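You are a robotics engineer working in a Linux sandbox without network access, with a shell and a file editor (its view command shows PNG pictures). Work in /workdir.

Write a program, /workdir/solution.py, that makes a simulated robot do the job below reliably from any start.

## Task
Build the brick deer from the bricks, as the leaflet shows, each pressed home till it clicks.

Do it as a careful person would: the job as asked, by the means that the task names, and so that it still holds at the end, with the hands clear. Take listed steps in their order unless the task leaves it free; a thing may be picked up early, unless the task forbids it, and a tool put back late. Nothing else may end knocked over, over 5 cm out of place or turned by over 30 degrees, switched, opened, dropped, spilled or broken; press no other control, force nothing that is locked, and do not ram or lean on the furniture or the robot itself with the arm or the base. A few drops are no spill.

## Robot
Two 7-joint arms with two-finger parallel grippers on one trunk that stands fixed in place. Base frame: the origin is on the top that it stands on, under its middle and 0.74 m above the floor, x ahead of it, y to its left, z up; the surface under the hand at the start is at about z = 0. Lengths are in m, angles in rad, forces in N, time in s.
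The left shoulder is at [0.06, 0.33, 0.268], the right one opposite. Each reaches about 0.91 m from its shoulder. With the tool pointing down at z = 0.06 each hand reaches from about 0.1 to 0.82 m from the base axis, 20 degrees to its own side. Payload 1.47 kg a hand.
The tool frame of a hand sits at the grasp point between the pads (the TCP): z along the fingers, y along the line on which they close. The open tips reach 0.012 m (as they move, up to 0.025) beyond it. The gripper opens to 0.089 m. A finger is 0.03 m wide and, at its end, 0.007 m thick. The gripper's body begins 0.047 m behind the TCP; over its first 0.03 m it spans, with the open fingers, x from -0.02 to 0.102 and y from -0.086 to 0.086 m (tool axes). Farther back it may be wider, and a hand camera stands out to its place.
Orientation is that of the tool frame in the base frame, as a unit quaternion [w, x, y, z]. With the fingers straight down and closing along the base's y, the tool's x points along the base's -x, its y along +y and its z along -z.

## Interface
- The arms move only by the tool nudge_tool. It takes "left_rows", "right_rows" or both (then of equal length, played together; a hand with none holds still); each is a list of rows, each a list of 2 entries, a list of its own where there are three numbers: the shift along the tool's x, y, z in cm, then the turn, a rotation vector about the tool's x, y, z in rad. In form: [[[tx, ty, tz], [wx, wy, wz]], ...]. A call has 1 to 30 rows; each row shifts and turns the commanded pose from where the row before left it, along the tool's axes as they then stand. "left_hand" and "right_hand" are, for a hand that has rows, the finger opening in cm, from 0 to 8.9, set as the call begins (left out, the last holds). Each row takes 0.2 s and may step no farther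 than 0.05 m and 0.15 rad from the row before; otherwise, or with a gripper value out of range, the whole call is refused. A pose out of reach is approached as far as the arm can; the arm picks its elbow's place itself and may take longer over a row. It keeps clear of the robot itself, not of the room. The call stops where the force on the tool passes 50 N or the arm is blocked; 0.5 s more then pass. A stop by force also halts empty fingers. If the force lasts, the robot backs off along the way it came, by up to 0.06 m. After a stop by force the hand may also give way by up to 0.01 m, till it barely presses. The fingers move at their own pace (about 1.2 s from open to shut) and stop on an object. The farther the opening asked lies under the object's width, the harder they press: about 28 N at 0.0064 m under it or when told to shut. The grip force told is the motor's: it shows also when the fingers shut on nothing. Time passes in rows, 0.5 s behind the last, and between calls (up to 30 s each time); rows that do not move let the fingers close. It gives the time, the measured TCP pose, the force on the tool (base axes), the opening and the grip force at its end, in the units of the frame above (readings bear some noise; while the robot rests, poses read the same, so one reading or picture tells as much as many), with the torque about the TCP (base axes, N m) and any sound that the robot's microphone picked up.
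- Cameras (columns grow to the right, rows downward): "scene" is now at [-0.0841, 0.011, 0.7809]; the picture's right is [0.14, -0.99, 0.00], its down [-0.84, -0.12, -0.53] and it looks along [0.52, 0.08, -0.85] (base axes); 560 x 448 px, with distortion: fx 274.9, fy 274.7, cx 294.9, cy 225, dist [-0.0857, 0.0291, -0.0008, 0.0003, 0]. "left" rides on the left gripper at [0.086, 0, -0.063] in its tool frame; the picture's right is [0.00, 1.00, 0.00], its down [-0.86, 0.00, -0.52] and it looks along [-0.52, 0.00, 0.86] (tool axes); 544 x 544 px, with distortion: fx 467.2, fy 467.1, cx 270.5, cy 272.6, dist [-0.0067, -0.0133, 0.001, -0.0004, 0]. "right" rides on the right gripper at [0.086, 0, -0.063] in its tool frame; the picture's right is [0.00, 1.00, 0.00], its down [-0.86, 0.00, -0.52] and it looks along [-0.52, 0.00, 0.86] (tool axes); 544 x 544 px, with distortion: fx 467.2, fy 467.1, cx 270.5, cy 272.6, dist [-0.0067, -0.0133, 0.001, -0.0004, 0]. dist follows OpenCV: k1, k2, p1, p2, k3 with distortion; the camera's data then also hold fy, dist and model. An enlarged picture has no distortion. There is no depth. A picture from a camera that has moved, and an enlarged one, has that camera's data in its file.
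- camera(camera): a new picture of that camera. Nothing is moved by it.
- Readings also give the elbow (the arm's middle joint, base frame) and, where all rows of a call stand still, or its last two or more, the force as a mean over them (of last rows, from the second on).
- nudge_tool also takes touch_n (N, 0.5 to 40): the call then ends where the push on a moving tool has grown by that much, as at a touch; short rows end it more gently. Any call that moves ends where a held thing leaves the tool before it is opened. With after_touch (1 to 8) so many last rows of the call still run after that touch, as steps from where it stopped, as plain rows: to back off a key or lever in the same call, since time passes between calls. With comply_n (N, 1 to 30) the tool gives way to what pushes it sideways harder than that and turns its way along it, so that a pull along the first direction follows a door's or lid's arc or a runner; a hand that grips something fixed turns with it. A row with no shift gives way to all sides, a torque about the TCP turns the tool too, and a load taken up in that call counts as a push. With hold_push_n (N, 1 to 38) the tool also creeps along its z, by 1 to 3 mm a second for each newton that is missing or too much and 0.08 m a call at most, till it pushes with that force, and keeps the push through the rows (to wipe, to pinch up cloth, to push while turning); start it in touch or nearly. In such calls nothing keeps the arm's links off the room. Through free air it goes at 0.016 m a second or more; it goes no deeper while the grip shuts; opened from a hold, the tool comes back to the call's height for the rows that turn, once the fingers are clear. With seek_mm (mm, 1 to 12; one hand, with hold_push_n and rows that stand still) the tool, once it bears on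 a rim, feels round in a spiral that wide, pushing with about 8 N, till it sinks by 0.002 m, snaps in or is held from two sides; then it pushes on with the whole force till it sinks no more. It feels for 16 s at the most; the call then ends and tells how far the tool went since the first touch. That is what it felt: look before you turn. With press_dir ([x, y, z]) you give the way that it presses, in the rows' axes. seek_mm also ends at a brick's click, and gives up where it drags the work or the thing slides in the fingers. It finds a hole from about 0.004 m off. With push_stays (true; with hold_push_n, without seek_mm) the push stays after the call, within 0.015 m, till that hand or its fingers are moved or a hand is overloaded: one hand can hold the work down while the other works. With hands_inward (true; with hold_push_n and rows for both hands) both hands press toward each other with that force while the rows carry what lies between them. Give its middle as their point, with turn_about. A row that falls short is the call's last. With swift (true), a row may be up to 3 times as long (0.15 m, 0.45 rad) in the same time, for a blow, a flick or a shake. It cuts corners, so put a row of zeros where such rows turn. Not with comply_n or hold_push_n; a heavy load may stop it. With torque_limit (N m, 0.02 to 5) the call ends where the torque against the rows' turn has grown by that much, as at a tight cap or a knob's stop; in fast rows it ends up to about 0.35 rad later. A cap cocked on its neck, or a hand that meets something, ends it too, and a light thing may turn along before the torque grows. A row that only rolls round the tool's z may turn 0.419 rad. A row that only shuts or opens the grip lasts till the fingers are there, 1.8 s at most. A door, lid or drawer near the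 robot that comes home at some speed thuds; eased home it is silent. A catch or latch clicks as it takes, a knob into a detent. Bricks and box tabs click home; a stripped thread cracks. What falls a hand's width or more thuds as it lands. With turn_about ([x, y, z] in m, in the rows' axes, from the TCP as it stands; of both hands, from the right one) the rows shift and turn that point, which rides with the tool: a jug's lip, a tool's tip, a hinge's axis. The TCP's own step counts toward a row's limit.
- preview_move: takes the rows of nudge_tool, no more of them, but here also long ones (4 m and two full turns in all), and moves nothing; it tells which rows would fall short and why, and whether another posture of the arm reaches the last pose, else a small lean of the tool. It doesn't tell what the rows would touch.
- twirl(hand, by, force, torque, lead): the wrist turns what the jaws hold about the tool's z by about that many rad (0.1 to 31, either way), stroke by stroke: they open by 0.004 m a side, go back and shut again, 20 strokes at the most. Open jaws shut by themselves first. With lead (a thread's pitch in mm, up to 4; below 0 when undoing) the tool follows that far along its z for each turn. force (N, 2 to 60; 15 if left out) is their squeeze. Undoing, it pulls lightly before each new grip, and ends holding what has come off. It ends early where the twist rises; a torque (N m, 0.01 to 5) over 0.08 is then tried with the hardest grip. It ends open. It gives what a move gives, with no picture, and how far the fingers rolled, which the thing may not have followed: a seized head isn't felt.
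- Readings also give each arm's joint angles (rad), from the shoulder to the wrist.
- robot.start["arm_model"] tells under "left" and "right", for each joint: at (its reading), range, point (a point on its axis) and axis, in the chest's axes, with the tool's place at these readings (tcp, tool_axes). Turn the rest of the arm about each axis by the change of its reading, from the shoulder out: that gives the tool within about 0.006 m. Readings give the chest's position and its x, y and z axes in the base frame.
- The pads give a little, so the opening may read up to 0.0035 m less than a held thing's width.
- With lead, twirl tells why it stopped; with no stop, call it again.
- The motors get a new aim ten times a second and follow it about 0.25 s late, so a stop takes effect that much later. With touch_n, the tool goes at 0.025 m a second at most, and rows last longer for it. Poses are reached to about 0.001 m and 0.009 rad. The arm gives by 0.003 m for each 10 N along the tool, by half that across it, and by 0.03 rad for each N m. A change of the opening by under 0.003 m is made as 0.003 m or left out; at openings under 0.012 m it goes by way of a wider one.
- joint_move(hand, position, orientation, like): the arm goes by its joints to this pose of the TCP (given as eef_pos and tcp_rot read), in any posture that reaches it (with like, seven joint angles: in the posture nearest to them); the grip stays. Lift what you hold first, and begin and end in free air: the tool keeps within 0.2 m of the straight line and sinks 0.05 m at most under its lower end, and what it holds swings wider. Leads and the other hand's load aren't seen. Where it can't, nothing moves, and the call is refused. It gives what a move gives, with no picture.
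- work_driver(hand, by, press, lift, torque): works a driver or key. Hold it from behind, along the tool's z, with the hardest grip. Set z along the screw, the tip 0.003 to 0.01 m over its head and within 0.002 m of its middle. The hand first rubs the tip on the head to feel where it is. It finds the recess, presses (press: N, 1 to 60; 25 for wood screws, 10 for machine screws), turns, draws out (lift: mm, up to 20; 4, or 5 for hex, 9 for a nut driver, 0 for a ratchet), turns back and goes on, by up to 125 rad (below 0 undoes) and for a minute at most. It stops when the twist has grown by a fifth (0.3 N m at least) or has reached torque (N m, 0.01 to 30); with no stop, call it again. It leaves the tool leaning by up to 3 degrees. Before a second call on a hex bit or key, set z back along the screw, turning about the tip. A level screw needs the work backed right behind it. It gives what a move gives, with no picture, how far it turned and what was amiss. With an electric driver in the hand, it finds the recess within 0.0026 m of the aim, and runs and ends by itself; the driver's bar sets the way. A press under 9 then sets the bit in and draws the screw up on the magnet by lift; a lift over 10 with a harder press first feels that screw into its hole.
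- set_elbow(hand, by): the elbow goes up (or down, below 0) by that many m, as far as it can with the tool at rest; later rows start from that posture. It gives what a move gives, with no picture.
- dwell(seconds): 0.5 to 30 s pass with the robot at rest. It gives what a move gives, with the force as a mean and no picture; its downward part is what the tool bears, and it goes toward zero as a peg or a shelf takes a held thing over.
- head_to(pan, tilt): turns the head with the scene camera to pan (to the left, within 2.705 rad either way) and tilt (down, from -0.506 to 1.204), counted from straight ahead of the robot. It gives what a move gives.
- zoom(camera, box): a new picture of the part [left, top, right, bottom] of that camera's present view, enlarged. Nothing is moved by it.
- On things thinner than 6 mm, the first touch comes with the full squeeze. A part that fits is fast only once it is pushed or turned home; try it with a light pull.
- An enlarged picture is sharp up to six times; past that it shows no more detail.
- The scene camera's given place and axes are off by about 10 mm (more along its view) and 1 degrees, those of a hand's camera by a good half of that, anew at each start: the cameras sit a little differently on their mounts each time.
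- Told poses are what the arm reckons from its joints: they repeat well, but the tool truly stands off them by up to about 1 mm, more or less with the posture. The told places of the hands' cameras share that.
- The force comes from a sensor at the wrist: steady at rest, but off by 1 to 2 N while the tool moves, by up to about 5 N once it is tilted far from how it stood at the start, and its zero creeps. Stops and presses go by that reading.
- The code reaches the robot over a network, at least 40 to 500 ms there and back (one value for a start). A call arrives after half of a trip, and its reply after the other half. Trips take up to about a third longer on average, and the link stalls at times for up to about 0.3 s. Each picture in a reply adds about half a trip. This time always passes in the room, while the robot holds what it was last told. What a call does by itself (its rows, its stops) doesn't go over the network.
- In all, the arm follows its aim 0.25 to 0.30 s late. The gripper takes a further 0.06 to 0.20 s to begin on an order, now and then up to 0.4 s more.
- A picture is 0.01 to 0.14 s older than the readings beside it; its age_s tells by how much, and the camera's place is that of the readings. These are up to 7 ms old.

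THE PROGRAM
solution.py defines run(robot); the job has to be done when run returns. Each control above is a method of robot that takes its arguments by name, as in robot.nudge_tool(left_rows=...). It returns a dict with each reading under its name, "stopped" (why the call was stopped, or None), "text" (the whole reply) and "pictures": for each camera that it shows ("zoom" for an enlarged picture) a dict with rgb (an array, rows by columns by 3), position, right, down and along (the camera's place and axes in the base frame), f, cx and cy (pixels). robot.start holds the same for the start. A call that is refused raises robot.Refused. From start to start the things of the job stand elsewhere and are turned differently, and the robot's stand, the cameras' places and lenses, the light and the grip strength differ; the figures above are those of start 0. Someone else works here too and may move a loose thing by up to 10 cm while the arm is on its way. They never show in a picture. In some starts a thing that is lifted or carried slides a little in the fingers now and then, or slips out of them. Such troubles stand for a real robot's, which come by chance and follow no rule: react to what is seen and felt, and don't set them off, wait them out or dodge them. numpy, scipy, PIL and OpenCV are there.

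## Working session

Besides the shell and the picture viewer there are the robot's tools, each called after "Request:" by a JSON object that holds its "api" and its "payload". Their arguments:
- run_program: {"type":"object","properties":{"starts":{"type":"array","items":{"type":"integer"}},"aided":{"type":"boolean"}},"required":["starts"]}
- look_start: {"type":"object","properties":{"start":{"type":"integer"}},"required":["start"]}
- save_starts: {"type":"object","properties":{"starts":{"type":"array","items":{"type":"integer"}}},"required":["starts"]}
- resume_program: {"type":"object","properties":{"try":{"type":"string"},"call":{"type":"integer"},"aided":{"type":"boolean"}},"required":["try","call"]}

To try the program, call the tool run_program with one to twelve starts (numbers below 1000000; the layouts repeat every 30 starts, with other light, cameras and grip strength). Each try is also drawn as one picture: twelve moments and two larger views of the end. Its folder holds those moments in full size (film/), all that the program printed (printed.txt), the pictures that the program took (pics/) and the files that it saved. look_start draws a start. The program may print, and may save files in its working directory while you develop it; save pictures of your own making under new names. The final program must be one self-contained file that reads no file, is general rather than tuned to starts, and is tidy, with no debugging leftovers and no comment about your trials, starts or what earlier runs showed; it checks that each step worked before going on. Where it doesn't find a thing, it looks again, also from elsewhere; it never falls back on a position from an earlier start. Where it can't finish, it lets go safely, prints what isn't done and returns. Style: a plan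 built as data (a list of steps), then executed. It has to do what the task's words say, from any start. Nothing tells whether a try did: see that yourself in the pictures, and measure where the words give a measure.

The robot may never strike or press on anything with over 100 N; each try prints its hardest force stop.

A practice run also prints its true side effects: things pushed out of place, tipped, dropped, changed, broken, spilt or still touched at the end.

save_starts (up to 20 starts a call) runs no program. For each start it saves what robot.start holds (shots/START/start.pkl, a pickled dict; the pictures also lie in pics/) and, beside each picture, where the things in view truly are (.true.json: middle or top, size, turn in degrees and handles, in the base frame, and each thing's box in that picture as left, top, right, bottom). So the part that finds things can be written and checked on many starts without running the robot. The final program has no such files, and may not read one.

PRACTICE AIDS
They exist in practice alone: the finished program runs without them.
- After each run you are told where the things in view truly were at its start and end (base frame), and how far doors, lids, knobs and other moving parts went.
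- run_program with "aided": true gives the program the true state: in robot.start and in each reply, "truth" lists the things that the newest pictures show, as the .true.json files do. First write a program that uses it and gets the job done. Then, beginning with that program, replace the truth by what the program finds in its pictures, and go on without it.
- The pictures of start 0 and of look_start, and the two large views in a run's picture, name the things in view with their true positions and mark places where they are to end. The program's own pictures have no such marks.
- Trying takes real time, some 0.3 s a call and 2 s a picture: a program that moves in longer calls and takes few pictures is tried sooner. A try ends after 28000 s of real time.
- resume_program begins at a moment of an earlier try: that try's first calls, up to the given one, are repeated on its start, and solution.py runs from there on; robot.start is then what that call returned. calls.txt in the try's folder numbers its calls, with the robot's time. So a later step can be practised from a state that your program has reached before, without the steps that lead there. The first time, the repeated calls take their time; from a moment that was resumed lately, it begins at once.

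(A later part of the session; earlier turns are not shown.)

```bash
cd /workdir && cat src/55_bricks.py src/60_table.py src/65_lookout.py
```

```text
# ---------------------------------------------------------------- finding loose bricks

SHAPES = {kind.solid: kind.symmetry for kind in KINDS.values()}
KIND_NAMES = {(kind.solid, kind.colour): name for name, kind in KINDS.items()}
ON_TABLE = (0.004, 0.004, 0.0004, 0.002, 0.002, 0.12)


def main_directions(view, pixels):
    """The likeliest directions on the table, up to a quarter turn, of the edges at these pixels."""
    xx, xy, yy = view.tensor[pixels[:, 1], pixels[:, 0]].T
    angle = np.arctan2(2 * xy, xx - yy) / 2
    along = view.ground(pixels + np.c_[-np.sin(angle), np.cos(angle)], 0.015) - view.ground(pixels, 0.015)
    yaws = np.arctan2(along[:, 1], along[:, 0])
    weights = np.minimum(np.sqrt(xx + yy), 12 * view.noise) ** 2
    trials = np.radians(np.arange(90))
    votes = np.exp(6 * (np.cos(4 * (yaws - trials[:, None])) - 1)) @ weights
    peaks = np.flatnonzero((votes >= np.roll(votes, 1)) & (votes > np.roll(votes, -1)) & (votes > 0.55 * votes.max()))
    return trials[peaks[np.argsort(-votes[peaks])][:2]]


def slide_into(view, solid, frame, blob):
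    """Slides a solid's outline about inside a blob's bounds: the best merit and the pose that has it."""
    scale = view.scale(frame[:3, 3])
    corners = view.project(apply(frame, solid.hull))
    low = blob.min(0) - corners.min(0) - 0.005 * scale
    high = blob.max(0) - corners.max(0) + 0.005 * scale
    if (high < low).any():
        return -np.inf, frame
    step = max(1.5, 0.0012 * scale)
    shifts = np.dstack(np.meshgrid(*map(np.arange, low, high + step, (step, step)))).reshape(-1, 2)
    lines = outline(view, [Body(solid, np.eye(4))], frame)
    placed = apply(frame, lines.points[::2])
    normals = view.normals(placed, lines.tangents[::2] @ frame[:3, :3].T)
    strength = view.edge_strength(view.project(placed) + shifts[:, None], normals) ** 2
    merits = (strength / (strength + 20) - 0.25).sum(1)
    middle = apply(frame, solid.middle)
    return merits.max(), pose(view.ground(view.project(middle) + shifts[merits.argmax()], middle[2]) - middle) @ frame


def merit(found):
    return (found.agrees - 0.3).sum()


def colour_of(view, body, table):
    """The name of a body's colour, judged against the table's."""
    core = ~grown(~view.mask([body]), 1.5) & ~view.blocked
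    if core.sum() < 20:
        return None
    red, green, blue = (view.smooth[core] / table).T
    if np.mean((red - green) / (red + green + 0.1) - (green - blue) / (green + blue + 0.1)) < -0.042:
        return "beige"
    if np.percentile(red + green + blue, 15) > 3 * 0.62:
        return "white"
    return "brown" if np.percentile((red - blue) / (red + blue + 0.1), 75) > 0.135 else "black"


def explain(view, blob, covers, table):
    """The kind of brick and the fit that explain most of a blob's edges, or None."""
    x, y, _ = view.ground(blob.mean(0), 0.012)
    yaws = main_directions(view, blob)
    guesses = [(*slide_into(view, solid, flat(x, y, yaw + quarter * np.pi / 2), blob), solid)
               for solid, symmetry in SHAPES.items() for yaw in yaws for quarter in range(4 // symmetry)]
    guesses = sorted((guess for guess in guesses if guess[0] > 0), key=lambda guess: -guess[0])
    fits = []
    for value, frame, solid in guesses[:8]:
        if len(fits) < 4 and value > 0.3 * guesses[0][0]:
            name = KIND_NAMES.get((solid, colour_of(view, Body(solid, frame), table)))
            if name:
                fits.append((name, fit(view, [Body(solid, np.eye(4))], frame, ON_TABLE, NEAR_EDGE, covers)))
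    return max(fits, key=lambda pair: merit(pair[1]), default=None)


def sharp_edges(view):
    """The pixels on edges that are sharper than a shadow's."""
    ridges = cv2.morphologyEx(view.slope, cv2.MORPH_TOPHAT, cv2.getStructuringElement(cv2.MORPH_ELLIPSE, (7, 7)))
    return ridges > 2.5 * view.noise + 0.006 * view.smooth.mean(2)


def find_bricks(view, allowed, covers):
    """The loose bricks that the view shows wholly, as (kind, fit), and the blobs that are left unexplained."""
    scale = view.scale(view.ground(view.centre))
    edges = allowed & sharp_edges(view)
    busy = binary_fill_holes(~grown(~grown(edges, 0.004 * scale), 0.004 * scale)) & allowed
    least = (0.009 * scale) ** 2
    waiting, found, left = blobs(busy, least), [], []
    while waiting:
        blob = waiting.pop()
        whole = np.zeros_like(busy)
        whole[blob[:, 1], blob[:, 0]] = True
        around = grown(whole, 0.012 * scale) & allowed & ~grown(busy, 0.004 * scale)
        best = None
        if around.any() and np.ptp(view.ground(blob), axis=0).max() < 0.22:
            best = explain(view, blob, covers, np.median(view.smooth[around], axis=0) + 1)
        if best is None or best[1].support < 0.42:
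            left.append(blob)
            continue
        body = Body(KINDS[best[0]].solid, best[1].pose)
        halo = grown(view.mask([body]), 0.003 * view.scale(body.pose[:3, 3]) + 1)
        rest = blobs(whole & ~halo, least)
        cut = not view.clear(np.argwhere(grown(whole, 0.002 * scale))[:, ::-1]).all()
        if (cut and rest) or view.clear(np.argwhere(halo)[:, ::-1]).mean() < 0.98 or (whole & halo).sum() < 0.5 * halo.sum():
            left.append(blob)
        else:
            found.append(best)
            waiting += rest
    return found, left
# ---------------------------------------------------------------- what is known of the table

CELL = 0.02
TRAVEL_MARGIN = 0.025
CUP = block(0.08, 0.08, 0.1, spacing=0.05)
Loose = namedtuple("Loose", "kind pose distance")


def body_of(brick):
    return Body(KINDS[brick.kind].solid, brick.pose)


def middle_of(brick):
    return apply(brick.pose, KINDS[brick.kind].solid.middle)


class Table:
    """Where things are, and how much each cell of the table's top is worth a look."""

    def __init__(self, rig, leaflet, wall, cups):
        self.rig, self.leaflet, self.cups = rig, leaflet, cups
        beside = min(-apply(inverse(wall), arm.shoulder)[0] for arm in rig.arms)
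        self.wall = wall @ pose((max(0.135 - beside, 0), 0, 0))
        self.base = None
        rig.table = self  #dev
        self.built, self.loose = [], []
        cells = apply(wall, list(itertools.product(np.arange(-0.81, 0, CELL), np.arange(-0.57, 0.58, CELL), [0])))
        reach = np.min([np.linalg.norm((cells - arm.shoulder)[:, :2], axis=1) for arm in rig.arms], axis=0)
        self.cells = cells[self.covers(cells) & (reach < 0.95) & (cells[:, 0] > -0.1)]
        self.interest = np.full(len(self.cells), 0.3)
        self.patience = np.ones(len(self.cells))

    def covers(self, points):
        """Which of these points lie on the part of the table where bricks can be."""
        local = apply(inverse(self.wall), points)
        return (local[..., 0] < -0.03) & (local[..., 0] > -0.82) & (np.abs(local[..., 1]) < 0.58)

    def near(self, point, radius):
        return np.linalg.norm(self.cells[:, :2] - point[:2], axis=1) < radius

    def work(self):
        """The base plate and what stands on it, in the plate's frame."""
        return [Body(BASE, np.eye(4))] + self.built

    def standing(self):
        return [] if self.base is None else moved(self.base, self.work())

    def furniture(self):
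        """The leaflet, the cups and the post's foot, for what they hide from a camera."""
        post = [Body(block(*2 * np.add(box.half, 0.008), spacing=0.03), raised(box.pose, -box.half[2] - 0.008))
                for box in head_post(self.rig.pan)[0]]
        return [Body(LEAFLET, self.leaflet)] + [Body(CUP, cup) for cup in self.cups] + post

    def links(self, arm, joints):
        """Balls that cover what a hand's camera can see of the robot, apart from its own fingers."""
        partner = self.rig.other(arm)
        return np.vstack([head_post(self.rig.pan)[1], arm.cover(joints, 0.012)[:18], partner.cover(partner.joints, 0.012)])

    def missing(self, steps):
        """The kinds of brick that these steps need more of than are known to lie about."""
        return Counter(step.kind for step in steps) - Counter(brick.kind for brick in self.loose)

    def forget(self, brick):
        self.loose = [known for known in self.loose if known is not brick]

    def space(self, arm, opening, held=None, margin=0.001, without=None, other=None):
        """What an arm must keep clear of; the other arm is taken as parked unless its posture is given."""
        boxes, balls = head_post(self.rig.pan)
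        boxes += [Box(self.leaflet @ SHEET @ pose((0.06, 0, 0.1485)), (0.06, 0.21, 0.1485), 0.015),
                  Box(self.wall @ pose((0.5, 0, 0.5)), (0.5, 2, 1), 0.0)]
        boxes += [box_around(Body(CUP, cup), 0.02) for cup in self.cups]
        boxes += [box_around(body, margin) for body in self.standing()]
        if margin >= TRAVEL_MARGIN:
            boxes.append(Box(np.eye(4), (2, 2, 0.02), margin))
        else:
            boxes += [box_around(body_of(brick), margin) for brick in self.loose if brick is not without]
        partner = self.rig.other(arm)
        cover = partner.cover(partner.parked() if other is None else other, 0.012)
        return Space(arm, boxes, np.vstack([balls, cover]), opening, held)
# ---------------------------------------------------------------- moving about and looking

VIEW_YAWS = np.arange(8) * np.pi / 4
PLUMB = 0.54
LYING_BASE = (0.004, 0.004, 0.0004, 0.002, 0.002, 0.03)
SEARCH_VIEWS = 14


def travel(table, arm, joints):
    """Takes an arm to a posture through free air, after parking the other one."""
    partner = table.rig.other(arm)
    legs = [(arm, joints)]
    if np.abs(partner.joints - partner.parked()).max() > 0.4:
        legs.insert(0, (partner, partner.parked()))
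    for mover, goal in legs:
        space = table.space(mover, mover.opening, mover.held, TRAVEL_MARGIN, other=table.rig.other(mover).joints)
        route = next(filter(None, (space.route(mover.joints, goal, attempt) for attempt in range(4))), None)
        if route is None:
            raise Setback(f"there is no clear way for the {mover.name} arm")
        for posture in route:
            table.rig.swing(mover, posture)
        log("  travel", mover.name, len(route), np.abs(mover.joints - goal).max().round(2), space.clearance(np.array([mover.joints, goal])))  #dev


def scene_view(rig):
    """The scene camera's picture, with its colour cast removed and the robot blocked out."""
    picture = rig.picture("scene")
    plain = View(picture)
    ahead = (np.abs(plain.ground(plain.pixels())[..., :2] - (0.3, 0)) < (0.15, 0.2)).all(-1)
    view = View(picture, tint=table_tint(plain, ahead))
    view.blocked = view.mask(balls=np.vstack([head_post(rig.pan)[1]] + [arm.cover(arm.joints, 0.015) for arm in rig.arms]))
    return view


def look_over_room(rig):
    """Raises both arms out of the scene camera's way, and finds the leaflet, the wall and the cup."""
    for arm in rig.arms:
        rig.swing(arm, arm.parked())
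    view = scene_view(rig)
    leaflet, score = find_leaflet(view)
    for pan in (0.0, -0.6, 0.6):
        if score < 0.9:
            rig.call("head_to", pan=pan, tilt=1.0)
            view = scene_view(rig)
            leaflet, score = find_leaflet(view)
    log("leaflet", p6(leaflet), score)  #dev
    if score < 0.7:
        raise Setback("the leaflet is not to be seen")
    wall = find_wall(view, leaflet)
    local = apply(inverse(wall), view.ground(view.pixels()))
    top = (local[..., 0] < 0.15) & (local[..., 0] > -0.85) & (np.abs(local[..., 1]) < 0.85) & ~view.blocked
    return Table(rig, leaflet, wall, find_cups(view, top & ~grown(view.mask([Body(LEAFLET, leaflet)]), 6))), view


def sharpness(distances):
    """How well bricks are told apart from these distances, from 0 to 1."""
    return np.interp(distances, (0.2, 0.45, 0.6, 0.8), (0.98, 0.9, 0.5, 0.0))


class Lookout:
    """Looks for things and keeps what is known of the table up to date."""

    def __init__(self, rig, table):
        self.rig, self.table = rig, table
        self.chance = np.random.default_rng(0)

    def look(self, arm, box=None):
        view = self.rig.look(arm, box)
        bodies = fingers(arm.tool, arm.opening) + self.table.furniture()
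        view.blocked = grown(view.mask(bodies, self.table.links(arm, arm.joints)), 5)
        if arm.held is not None:
            view.blocked |= grown(view.mask(moved(arm.tool, [arm.held])), 20)
        return view

    def open_top(self, view):
        return self.table.covers(view.ground(view.pixels())) & ~view.blocked

    def vantage(self, arms, aims, distances, points, weights, leans=(PLUMB, 0.2), avoid=()):
        """Moves one of the arms to where its camera sees most of the weighted points; gives that arm."""
        options = []
        for arm in arms:
            goals = np.array([arm.facing(*way) for way in itertools.product(aims, distances, VIEW_YAWS, leans)])
            goals = goals[np.linalg.norm(arm.wrists(goals), axis=1) < WRIST_REACH - 0.02]
            hidden = arm.camera(np.eye(4)).mask(fingers(np.eye(4), arm.opening) + [arm.held] * bool(arm.held))

            def worth(tool, arm=arm, hidden=hidden):
                camera = arm.camera(tool)
                pixels = camera.project(points)
                columns, rows = np.clip(pixels, 0, camera.shape - 1).astype(int).T
                shown = camera.shows(pixels, 35) & ~hidden[rows, columns]
                novelty = min([gap(tool, used)[1] / 2 for used in avoid] + [1]) + 0.05
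                return weights * shown * sharpness(np.linalg.norm(points - camera.eye, axis=1)) * novelty

            goals = goals[np.argsort([-worth(goal).sum() for goal in goals])[:90]]
            joints, which = arm.postures(goals, (0.0, 0.5, -0.5))
            if not len(which):
                continue
            free = self.table.space(arm, arm.opening, arm.held, TRAVEL_MARGIN).clearance(joints) > 0.02
            handicaps = np.exp(-0.04 * arm.effort(arm.joints, joints) - 0.15 * arm.strain(joints)) * free
            for goal in np.unique(which[free])[:40]:
                best = np.argmax(handicaps * (which == goal))
                camera = arm.camera(goals[goal])
                blocked = hidden_by(self.table.furniture() + self.table.standing(), camera.eye, points)
                blocked |= camera.meets(self.table.links(arm, joints[best])[:-len(hand_balls(0)) - len(LINK_BALLS)],
                                        points - camera.eye)
                options.append((worth(goals[goal])[~blocked].sum() * handicaps[best], arm, joints[best]))
        for gain, arm, joints in sorted(options, key=lambda option: -option[0])[:1]:
            if gain > 0:
                travel(self.table, arm, joints)
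                return arm
        raise Setback("there is no place to look from")

    def take_hints(self, view):
        """Takes the base's rough pose, and where else something lies, from the scene camera."""
        table = self.table
        view.blocked |= grown(view.mask(table.furniture()), 3)
        allowed = self.open_top(view)
        base = find_base(view, allowed)
        if base is not None:
            table.base = base[0] if table.base is None else nearest([base[0], base[0] @ flat(0, 0, np.pi)], table.base)
            allowed &= ~grown(view.mask(table.standing()), 3)
        pixels = view.project(table.cells)
        marked = sample(np.float32(grown(sharp_edges(view) & allowed, 3)), pixels)
        table.interest = np.where(sample(np.float32(allowed), pixels) > 0.5, 0.03 + 2 * marked, 0.3)
        return base is not None

    def green_misfit(self, view, base):
        """The area (cm2) in which the view's green and the base's pose disagree."""
        scale = view.scale(base[:3, 3])
        margin = 0.004 * scale + 0.008 * view.f
        plate = view.mask([Body(BASE, base)])
        judged = self.open_top(view) & ~grown(view.mask(moved(base, self.table.built)), margin)
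        judged &= ~view.mask([Body(LEAFLET, self.table.leaflet @ pose((-0.025, y, 0))) for y in (-0.025, 0.025)])
        green = cv2.morphologyEx(np.uint8(view.greenness() > 0.07), cv2.MORPH_OPEN, np.ones((3, 3))) > 0
        wrong = (green & ~grown(plate, margin)) | (~grown(~plate, margin) & ~grown(green, margin))
        return (wrong & judged).sum() / (0.01 * scale) ** 2

    def fit_base(self, view, freedom=LYING_BASE, depths=(0.0,)):
        """Finds the base, with what stands on it, in a view that shows all of it; gives the fit or None.

        depths: how much farther than the camera's place suggests the base may seem to be.
        """
        table = self.table
        rough = find_base(view, self.open_top(view))
        if rough is None or not rough[1]:
            return None
        turns = [rough[0], rough[0] @ flat(0, 0, np.pi)]
        turns = turns if len(table.built) % 2 or len(table.built) > 5 else [nearest(turns, table.base)]
        guesses = [pose(depth * unit(turn[:3, 3] - view.eye)) @ turn for turn in turns for depth in depths]
        level = freedom[:3] + (0.0001, 0.0001, 0.03)
        found = max((fit(view, table.work(), guess, level, 0.005) for guess in guesses), key=merit)
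        for _ in range(2):
            found = fit(view, table.work(), found.pose, freedom, 0.001)
        log("  base fit", p6(found.pose), round(found.support, 2), round(self.green_misfit(view, found.pose), 1))  #dev
        return found if found.support > 0.35 and self.green_misfit(view, found.pose) < 4 else None

    def face_base(self, arms, avoid=()):
        corners = apply(self.table.base, BASE.corners * (1.15, 1.25, 0) + (0, 0, 0.011))
        return self.vantage(arms, [self.table.base[:3, 3]], (0.27, 0.33, 0.42, 0.52), corners, 1.0, (0.0, 0.9), avoid)

    def spot_base(self):
        """Looks for the base with the scene camera."""
        for arm in self.rig.arms:
            if np.abs(arm.joints - arm.parked()).max() > 0.4:
                travel(self.table, arm, arm.parked())
        for pan in (None, 0.0, -0.6, 0.6):
            if pan is not None:
                self.rig.call("head_to", pan=pan, tilt=1.0)
            if self.take_hints(scene_view(self.rig)):
                return
        raise Setback("the base plate is not to be seen")

    def calibrate(self, arm):
        """Finds how the hand's camera sits and what its colour cast is, from three views of the base."""
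        sightings, tools = [], []
        for _ in range(8):
            self.face_base([arm], tools[-2:])
            tools.append(arm.tool)
            if len(tools) == 1:
                view = self.look(arm)
                arm.tint = table_tint(view, self.open_top(view))
            view = self.look(arm)
            found = self.fit_base(view, (0.005, 0.005, 0.008, 0.02, 0.02, 0.03), np.linspace(-0.036, 0.036, 13))
            if found is None:
                self.spot_base()
                continue
            sightings = sightings[-2:] + [(view.told, inverse(view.pose) @ found.pose)]
            self.table.base = levelled(found.pose)
            if len(sightings) == 3:
                correction, base, misfit = mount_correction(sightings, self.table.base)
                log("calibrated", arm.name, p6(correction), p6(base), round(misfit, 1), arm.tint)  #dev
                if misfit < 4:
                    arm.correction, self.table.base = correction, base
                    return
        raise Setback(f"the {arm.name} hand's camera could not be calibrated")

    def study_leaflet(self):
        """Looks at the leaflet from near by, to keep clear of it by a small margin."""
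        table = self.table
        border = on_sheet(list(itertools.product((-0.225, 0, 0.225), (-0.01, 0.15, 0.31))))
        border = apply(table.leaflet, border - (0.04, 0, 0) + (0, 0, 0.02))
        arm = self.vantage(self.rig.arms, [border.mean(0)], (0.45, 0.52, 0.6), border, 1.0, (-0.3, 0.0, PLUMB, 1.0))
        view = self.rig.look(arm)
        view.blocked = grown(view.mask(fingers(arm.tool, arm.opening), table.links(arm, arm.joints)), 5)
        leaflet, score = settle_leaflet(view, table.leaflet, 0.08)
        log("leaflet", p6(leaflet), score)  #dev
        if score > 0.3:
            table.leaflet = leaflet

    def locate_base(self):
        """Finds the base again after it was moved."""
        for _ in range(3):
            found = self.fit_base(self.look(self.face_base(self.rig.arms)))
            if found is not None:
                self.table.base = levelled(found.pose)
                return
            self.spot_base()
        raise Setback("the base plate could not be found again")

    def recheck(self, view, brick, allowed):
        """Fits a brick again near where it was; gives it, or None if it is not there."""
        solid = KINDS[brick.kind].solid
        covers = self.table.standing() + [body_of(other) for other in self.table.loose if other is not brick]
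        found = fit(view, [Body(solid, np.eye(4))], brick.pose, ON_TABLE, 0.004, covers)
        body = Body(solid, found.pose)
        inside, scale = view.mask([body]), view.scale(found.pose[:3, 3])
        around = grown(inside, 0.016 * scale) & ~grown(inside, 0.006 * scale) & allowed
        if found.support < 0.42 or not around.any():
            return None
        if colour_of(view, body, np.median(view.smooth[around], axis=0) + 1) != KINDS[brick.kind].colour:
            return None
        return Loose(brick.kind, found.pose, np.linalg.norm(found.pose[:3, 3] - view.eye))

    def survey(self, arm):
        """Takes a picture and notes the loose bricks in it; gives the view."""
        table = self.table
        view = self.look(arm)
        misfit = self.green_misfit(view, table.base)
        if misfit > 4:
            log("  green misfit", misfit)  #dev
            raise BaseMoved("the base plate is not where it was")
        allowed = self.open_top(view) & ~grown(view.mask(table.standing()), 0.003 * view.scale(table.base[:3, 3]) + 2)
        found, left = find_bricks(view, allowed, table.standing())
        fresh = [Loose(kind, seen.pose, np.linalg.norm(seen.pose[:3, 3] - view.eye)) for kind, seen in found]
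        puzzling = np.zeros_like(allowed)
        for blob in left:
            puzzling[blob[:, 1], blob[:, 0]] = True
        pixels = view.project(table.cells)
        distances = np.linalg.norm(table.cells - view.eye, axis=1)
        shown = sample(np.float32(~grown(~allowed, 4)), pixels) > 0.5
        doubtful = sample(np.float32(grown(puzzling, 8)), pixels) > 0.5
        table.interest[shown] *= 1 - sharpness(distances[shown])
        table.interest[doubtful] = np.maximum(table.interest, table.patience)[doubtful]
        table.patience[doubtful & shown] *= 0.4
        kept = [self.reconcile(view, allowed, puzzling, brick, fresh) for brick in table.loose]
        table.loose = [brick for brick in kept if brick is not None] + fresh
        log("  survey", arm.name, len(found), len(left), "known", len(table.loose), "green", round(misfit, 1))  #dev
        return view

    def reconcile(self, view, allowed, puzzling, brick, fresh):
        """What is to be kept of a known brick after a new view; removes poorer sightings of it from fresh."""
        middle = middle_of(brick)
        distance = np.linalg.norm(middle - view.eye)
        poorer = distance > max(0.3, 1.3 * brick.distance)
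        for i, other in enumerate(fresh):
            if np.linalg.norm(middle_of(other) - middle) < 0.018:
                if poorer:
                    del fresh[i]
                return brick if poorer else None
        pixels = np.round(view.project(apply(brick.pose, KINDS[brick.kind].solid.corners))).astype(int)
        inside = view.mask([body_of(brick)])
        if not view.shows(pixels).all() or allowed[inside].mean() < 0.7:
            return brick
        if puzzling[inside].mean() > 0.15:
            return brick if distance > 0.3 else self.recheck(view, brick, allowed)
        again = self.recheck(view, brick, allowed)
        if again is None:
            log("  gone", brick.kind, p6(brick.pose))  #dev
            self.table.interest[self.table.near(middle, 0.13)] += 0.5
        return again

    def search(self, steps, views=SEARCH_VIEWS):
        """Looks about until the bricks for these steps are known; tells whether they are."""
        table = self.table
        for _ in range(views):
            if not table.missing(steps):
                break
            aims = table.cells[self.chance.choice(len(table.cells), 10, p=table.interest / table.interest.sum())]
            self.survey(self.vantage(self.rig.arms, aims, (0.25, 0.42), table.cells + (0, 0, 0.011), table.interest))
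        return not table.missing(steps)
```

```bash
cd /workdir && cat src/70_moves.py; sed -n 1,215p src/80_builder.py
```

```text
# ---------------------------------------------------------------- choosing grips and postures

FINGER_HALF = 0.015
OVERLAP = 0.0112
TIP_OVER_TABLE = 0.0014
HOVER = 0.06
ROOMY, SNUG = 0.018, 0.008
LEAST_ROOM = 0.003
UPRIGHT = (0.0,)
FETCHING_LEANS = (0.0, 0.25, -0.25, 0.5, 0.75, 1.0, 1.2)

Grip = namedtuple("Grip", "tool width lean")
Approach = namedtuple("Approach", "goal joints cost")
Take = namedtuple("Take", "arm brick grip opening approach")


def grips(brick, leans):
    """Tool poses, in a lying brick's frame, that take it by two of its side faces."""
    solid = KINDS[brick.kind].solid
    x, y, _ = middle_of(brick)
    top = apply(brick.pose, solid.corners)[:, 2].max()
    result = []
    for axis, side, lean in itertools.product((1, 0), (1, -1), leans):
        way, width = side * brick.pose[:3, axis], solid.size[axis]
        if abs(way[2]) > 0.1 or width > 0.07 or (axis == 0 and KINDS[brick.kind].symmetry == 1):
            continue
        share, dip = np.clip(lean / 0.5, -1, 1), FINGER_HALF * abs(np.sin(lean))
        height = max(TIP_OVER_TABLE, top - OVERLAP - dip) + dip * (1 - abs(share))
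        tip = downward((x, y, height), np.arctan2(way[1], way[0]) + np.pi / 2, lean)
        result.append(Grip(inverse(brick.pose) @ tip @ pose((share * FINGER_HALF, 0, -finger_reach(width))), width, lean))
    return result


def alike(kind, frame):
    """The poses in which a brick looks the same as in this one."""
    count = KINDS[kind].symmetry
    return [frame @ flat(0, 0, 2 * np.pi * i / count) for i in range(count)]


def just_over(goal):
    return raised(goal, 0.024)


def hover_over(goal):
    return just_over(goal) @ pose((0, 0, -HOVER))


def approaches(space, goals):
    """For each goal, the best posture over it from which the tool can glide down to it, or None."""
    arm, goals = space.arm, np.array(goals)
    result = [None] * len(goals)
    joints, which = arm.postures(goals)
    if not len(which):
        return result
    strain = arm.strain(joints)
    joints, low = space.glide(joints, just_over(goals[which]))
    joints[low > 0], high = space.glide(joints[low > 0], hover_over(goals[which[low > 0]]))
    room = low.copy()
    room[low > 0] = np.minimum(low[low > 0], high)
    costs = np.maximum(strain, arm.strain(joints)) + 100 * np.maximum(0.022 - room, 0)
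    for i in np.argsort(-costs):
        if room[i] > LEAST_ROOM:
            result[which[i]] = Approach(goals[which[i]], joints[i], costs[i])
    return result


def cheapest(options):
    return min(filter(None, options), key=lambda option: option.cost, default=None)


class Planner:
    """Chooses the arm, the grip and the postures with which a brick is taken and put."""

    def __init__(self, rig, table):
        self.rig, self.table = rig, table

    def takes(self, brick, leans, arms=None):
        """The ways in which a loose brick can be taken."""
        result = []
        for arm in arms or self.rig.arms:
            options = grips(brick, leans)
            for width in {grip.width for grip in options}:
                left = [grip for grip in options if grip.width == width]
                for spare, extra in ((ROOMY, 0.0), (SNUG, 1.0)):
                    space = self.table.space(arm, width + spare, without=brick)
                    found = approaches(space, [brick.pose @ grip.tool for grip in left])
                    result += [Take(arm, brick, grip, width + spare, way._replace(cost=way.cost + extra + abs(grip.lean)))
                               for grip, way in zip(left, found) if way]
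                    left = [grip for grip, way in zip(left, found) if not way]
        return sorted(result, key=lambda take: take.approach.cost)

    def seating(self, arm, step, tool, width):
        """The best way to bring a step's brick to its seat, given the tool's pose in the brick's frame."""
        seats = alike(step.kind, self.table.base @ seat_of(step))
        return cheapest(approaches(self.table.space(arm, width + SNUG), [seat @ tool for seat in seats]))

    def direct(self, step, bricks, leans=UPRIGHT):
        """The best way to take one of these bricks so that the same hand can press it home, or None."""
        best, lowest = None, np.inf
        for take in sorted((take for brick in bricks for take in self.takes(brick, leans)),
                           key=lambda take: take.approach.cost):
            if take.approach.cost >= lowest:
                break
            way = self.seating(take.arm, step, take.grip.tool, take.grip.width)
            if way is not None:
                solid = KINDS[step.kind].solid
                cost = take.approach.cost + way.cost + (take.grip.width > solid.size[:2].min())
                cost += 0.05 * take.arm.effort(take.approach.joints, way.joints)
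                if cost < lowest:
                    best, lowest = take, cost
        return best

    def spots(self, without):
        """Free places on the table, those first that are handy for both arms."""
        table = self.table
        cells = table.cells[::3]
        free = np.min([box_distance(box, cells + (0, 0, 0.01)) for box in table.space(self.rig.arms[0], 0, without=without).boxes], 0)
        beside = np.linalg.norm(cells - table.base[:3, 3], axis=1)
        reaches = np.array([np.linalg.norm((cells - arm.shoulder)[:, :2], axis=1) for arm in self.rig.arms])
        costs = np.abs(reaches - 0.48).max(0) + 3 * np.maximum(0.08 - free, 0) + 2 * np.maximum(0.2 - beside, 0)
        chosen = []
        for i in np.argsort(costs):
            if free[i] > 0.035 and all(np.linalg.norm(cells[i] - other) > 0.06 for other in chosen) and len(chosen) < 10:
                chosen.append(cells[i])
        return chosen

    def laying(self, arm, step, tool, width, without=None):
        """A way to lay a held brick where a hand can take it straight to its seat, or None."""
        table = self.table
        space = table.space(arm, width + ROOMY, Body(KINDS[step.kind].solid, inverse(tool)), without=without)
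        for x, y, _ in self.spots(without):
            ways = approaches(space, [flat(x, y, yaw) @ tool for yaw in VIEW_YAWS])
            for way in sorted(filter(None, ways), key=lambda way: way.cost)[:3]:
                if self.direct(step, [Loose(step.kind, way.goal @ inverse(tool), 0.0)]) is not None:
                    return way
        return None

    def relay(self, step, bricks):
        """A way to take one of these bricks so that it can be laid down for a better grip."""
        takes = [take for brick in bricks for take in self.takes(brick, FETCHING_LEANS)]
        for take in sorted(takes, key=lambda take: take.approach.cost)[:6]:
            if self.laying(take.arm, step, take.grip.tool, take.grip.width, take.brick) is not None:
                return take
        raise Setback(f"no hand can reach the {step.kind}")
# ---------------------------------------------------------------- seeing a held brick and its seat

CLOSE_UP = (100, 120, 440, 460)
LEVEL = (0.002, 0.002, 0.002, 1e-5, 1e-5, 0.03)
TILTED = (0.002, 0.001, 0.003, 0.003, 0.06, 0.02)


def slid_poses(view, arm, covers):
    """The likeliest poses for a held brick that may have slid and turned between the fingers."""
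    best = []
    for depth, tilt in itertools.product(np.arange(-0.009, 0.01, 0.003), np.arange(-0.32, 0.33, 0.08)):
        middle = arm.tool @ pose((0, 0, depth), (0, tilt, 0))
        lines = outline(view, [arm.held], middle, covers)
        if len(lines.points) > 24:
            frames = flat_grid(middle, np.linspace(-0.012, 0.012, 49), np.linspace(-0.0015, 0.0015, 5), [0])
            scores = edge_scores(view, frames, lines.points[::2], lines.tangents[::2])
            best.append((scores.max(), frames[scores.argmax()]))
    return [frame for _, frame in sorted(best, key=lambda pair: -pair[0])[:5]]


def see_held(view, arm, thorough):
    """The held brick as the view shows it, in the tool's frame; a tilt too slight to be sure of is left out."""
    covers = fingers(arm.tool, arm.opening)
    found = fit(view, [arm.held], arm.tool, TILTED, 0.002, covers)
    if thorough or found.support < 0.42:
        others = [fit(view, [arm.held], frame, TILTED, NEAR_EDGE, covers) for frame in slid_poses(view, arm, covers)]
        found = max([found] + others, key=merit)
    change = inverse(arm.tool) @ found.pose
    log("  held", p6(change), round(found.support, 2))  #dev
    if found.support < 0.3:
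        raise Setback("the brick is not to be made out in the hand")
    corners = apply(arm.held.pose, arm.held.solid.corners)
    if abs(turn_of(change)[1]) * np.ptp(corners[:, 0]) < 0.001:
        shift = apply(change, corners.mean(0)) - corners.mean(0)
        change = inverse(arm.tool) @ fit(view, [arm.held], arm.tool @ pose(shift), LEVEL, NEAR_EDGE, covers).pose
    return Body(arm.held.solid, change @ arm.held.pose)


def see_work(view, arm, table, step, reach):
    """Fits the bricks about a step's seat, and corrects the base's pose by them; gives the fit."""
    seat = seat_of(step)
    upper = [body for body in moved(inverse(seat), table.work()) if body.pose[2, 3] + body.solid.high[2] > -0.022]
    covers = fingers(arm.tool, arm.opening) + (moved(arm.tool, [arm.held]) if arm.held else [])
    found = fit(view, upper, table.base @ seat, LEVEL, reach, covers)
    log("  seat", p6(inverse(table.base @ seat) @ found.pose)[[0, 1, 2, 5]], round(found.support, 2))  #dev
    if found.support < 0.35:
        raise BaseMoved("the work is not where it was")
    table.base = found.pose @ inverse(seat)
    return found


# ---------------------------------------------------------------- building

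GUARD = 5
SIGHTING_HEIGHT = 0.009
LAST_HEIGHT = 0.0054
MOUTH_HEIGHT = 0.00375
CLICK_HEIGHT = 0.0016
# The first go is set off on purpose: resting on top of the studs tells the seat's height exactly.
OFFSETS = [(0, 0.0025, 0), (0, 0, 0), (0, 0, 0), (0.0007, 0, 0), (-0.0007, 0, 0), (0, 0.0007, 0), (0, -0.0007, 0)]
LIGHT_PUSH, GRIP_LIMIT, FINGERTIP_LIMIT = 5, 23, 42
TRIES = 12


class Builder:
    """Takes bricks and presses them home."""

    def __init__(self, rig, table, lookout):
        self.rig, self.table, self.lookout = rig, table, lookout
        self.planner = Planner(rig, table)
        self.base_lost = False
        self.good_grip = False
        self.clicked = False
        self.descent = None

    def holder(self):
        return next((arm for arm in self.rig.arms if arm.held is not None), None)

    def creep(self, arm, goal):
        """Moves the tool in a straight line, ready to stop at a touch."""
        self.descent = self.descent or (arm, arm.tool)
        if self.rig.glide(arm, goal, step=0.02, touch_n=GUARD)["stopped"]:
            log("  creep stopped", arm.force, p6(inverse(goal) @ arm.tool))  #dev
            raise Setback(f"the {arm.name} hand was stopped on its way down")

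    def rise(self):
        """Takes the hand that has crept down among the bricks straight up, and back to where it came from."""
        (arm, hover), self.descent = self.descent, None
        height = (hover @ pose((0, 0, HOVER)) - arm.tool)[2, 3]
        if height > 0.001:
            self.rig.glide(arm, raised(arm.tool, height), step=0.012, rest=0)
        self.rig.glide(arm, hover, rest=0)

    def check_way(self, arm, space, goals):
        joints = arm.joints[None]
        for goal in goals:
            joints, room = space.glide(joints, goal[None])
            if room[0] < 0.001:
                raise Setback("the way down is not clear")

    def holds(self, arm):
        return abs(arm.opening - np.ptp(apply(arm.held.pose, arm.held.solid.corners)[:, 1])) < 0.0035

    def check_hold(self, arm):
        if not self.holds(arm):
            raise Setback(f"the brick is not in the {arm.name} hand")

    def carry(self, arm, joints):
        """Carries the held brick to a posture and sees how it sits in the hand; gives a view from there."""
        travel(self.table, arm, joints)
        self.check_hold(arm)
        arm.held = see_held(self.rig.look(arm, CLOSE_UP), arm, True)
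        return self.lookout.survey(arm)

    def take(self, take):
        """Grips a loose brick and lifts it."""
        rig, table, arm, kind = self.rig, self.table, take.arm, take.brick.kind
        log(" take", kind, arm.name, p6(take.brick.pose), take.grip.lean, round(take.grip.width, 3), round(take.approach.cost, 2))  #dev
        rig.set_fingers(arm, take.opening)
        travel(table, arm, take.approach.joints)
        self.lookout.survey(arm)
        brick = next((brick for brick in table.loose
                      if brick.kind == kind and np.linalg.norm(middle_of(brick) - middle_of(take.brick)) < 0.012), None)
        if brick is None:
            raise Setback(f"the {kind} is not where it was")
        goal = nearest(alike(kind, brick.pose), take.brick.pose) @ take.grip.tool
        self.check_way(arm, table.space(arm, take.opening, without=brick), [just_over(goal), goal])
        self.creep(arm, just_over(goal))
        view = self.lookout.look(arm, CLOSE_UP)
        seen = self.lookout.recheck(view, brick, ~view.blocked)
        table.forget(brick)
        table.interest[table.near(middle_of(brick), 0.13)] += 0.1
        table.interest[table.near(middle_of(brick), 0.13 if seen is None else 0.03)] += 0.5
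        if seen is None:
            raise Setback(f"the {kind} is not where it was")
        lying = nearest(alike(kind, seen.pose), take.brick.pose)
        lying = raised(lying, take.brick.pose[2, 3] - lying[2, 3])
        log("  moved by", p6(inverse(goal) @ lying @ take.grip.tool)[[0, 1, 5]], "from survey", p6(inverse(take.brick.pose) @ lying)[[0, 1, 5]])  #dev
        goal = lying @ take.grip.tool
        if gap(arm.tool, just_over(goal))[0] > 0.002:
            self.creep(arm, just_over(goal))
        self.creep(arm, goal)
        rig.set_fingers(arm, 0.0)
        off = inverse(goal) @ arm.tool
        actual = take.grip.tool @ pose(off[:3, 3] * (1, 0, 1), turn_of(off) * (0, 1, 0))
        log("  gripped", arm.opening, p6(off), arm.force)  #dev
        arm.held, self.good_grip = Body(KINDS[kind].solid, inverse(actual)), take.grip.lean == 0
        self.check_hold(arm)
        self.rise()
        self.check_hold(arm)
        table.interest[table.near(middle_of(brick), 0.03)] *= 0.1

    def home(self, arm, step):
        """The tool's pose with the held brick in its seat."""
        seat = nearest(alike(step.kind, self.table.base @ seat_of(step)), arm.tool @ arm.held.pose)
        return seat @ inverse(arm.held.pose)

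    def sight(self, arm, step, height=None):
        """Looks at the held brick and its seat together; gives the tool's pose with the brick in its seat.

        A picture is unsure along the line of sight only; the brick's height over its seat, if known, settles that.
        """
        self.check_hold(arm)
        view = self.rig.look(arm, CLOSE_UP)
        arm.held = see_held(view, arm, False)
        found = see_work(view, arm, self.table, step, 0.004)
        if height is not None:
            ray = apply(found.pose, np.average(found.outline.points, 0, found.agrees)) - view.eye
            error = (arm.tool - self.home(arm, step))[2, 3] - height
            log("  settle", (1000 * error).round(2), (ray @ arm.tool[:3, :3] / ray[2]).round(2))  #dev
            self.table.base = pose(ray * error / ray[2]) @ self.table.base
        return self.home(arm, step)

    def line_up(self, arm, step):
        """Brings the held brick to a little over its studs; gives the tool's pose with the brick in its seat."""
        home = self.home(arm, step)
        for _ in range(4):
            self.creep(arm, raised(home, SIGHTING_HEIGHT))
            before, home = home, self.sight(arm, step)
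            if gap(before, home)[0] < 0.002 and gap(before, home)[1] < 0.02:
                return home
        raise Setback("the brick does not keep still over its seat")

    def steady(self, arm, goal):
        """Brings the held brick to a near place more exactly than one move does; the tool keeps its tilt."""
        for count, gain in enumerate((0.8, 0.7, 0.6, 0.6)):
            shift = ((goal - arm.tool) @ arm.held.pose)[:3, 3]
            turn = turn_of(goal @ inverse(arm.tool)) * (0, 0, 1)
            log("  at", (1000 * shift).round(2), np.degrees(turn[2]).round(2))  #dev
            if count and np.linalg.norm(shift[:2]) + abs(turn[2]) * arm.held.solid.size[0] / 2 < 0.00055:
                break
            self.rig.shift(arm, shift * (gain, gain, 0.9), turn * gain)

    def touch(self, arm, zero):
        """Comes straight down until the tool bears on something."""
        start = arm.tool
        for _ in range(9):
            if (arm.force - zero)[2] > 1.5:
                return
            self.rig.shift(arm, (start - arm.tool)[:3, 3] * (0.5, 0.5, 0) - (0, 0, 0.0011))
        raise Setback(f"there is nothing under the {arm.name} hand")

    def ease(self, arm, lead, lift=0.0):
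        """Takes back the push that has built up since the arm had this lead."""
        change = lead - arm.lead()
        self.rig.shift(arm, change[:3] + (0, 0, lift), change[3:])

    def press(self, arm, zero, allowed):
        """Presses harder and harder, without pushing sideways, until the force is what allowed() gives."""
        start = arm.tool
        for _ in range(24):
            load, limit = arm.force - zero, allowed()
            log("   press", load, p6(inverse(start) @ arm.tool), limit)  #dev
            if load[2] > limit - 1 or (start - arm.tool)[2, 3] > 0.006:
                break
```

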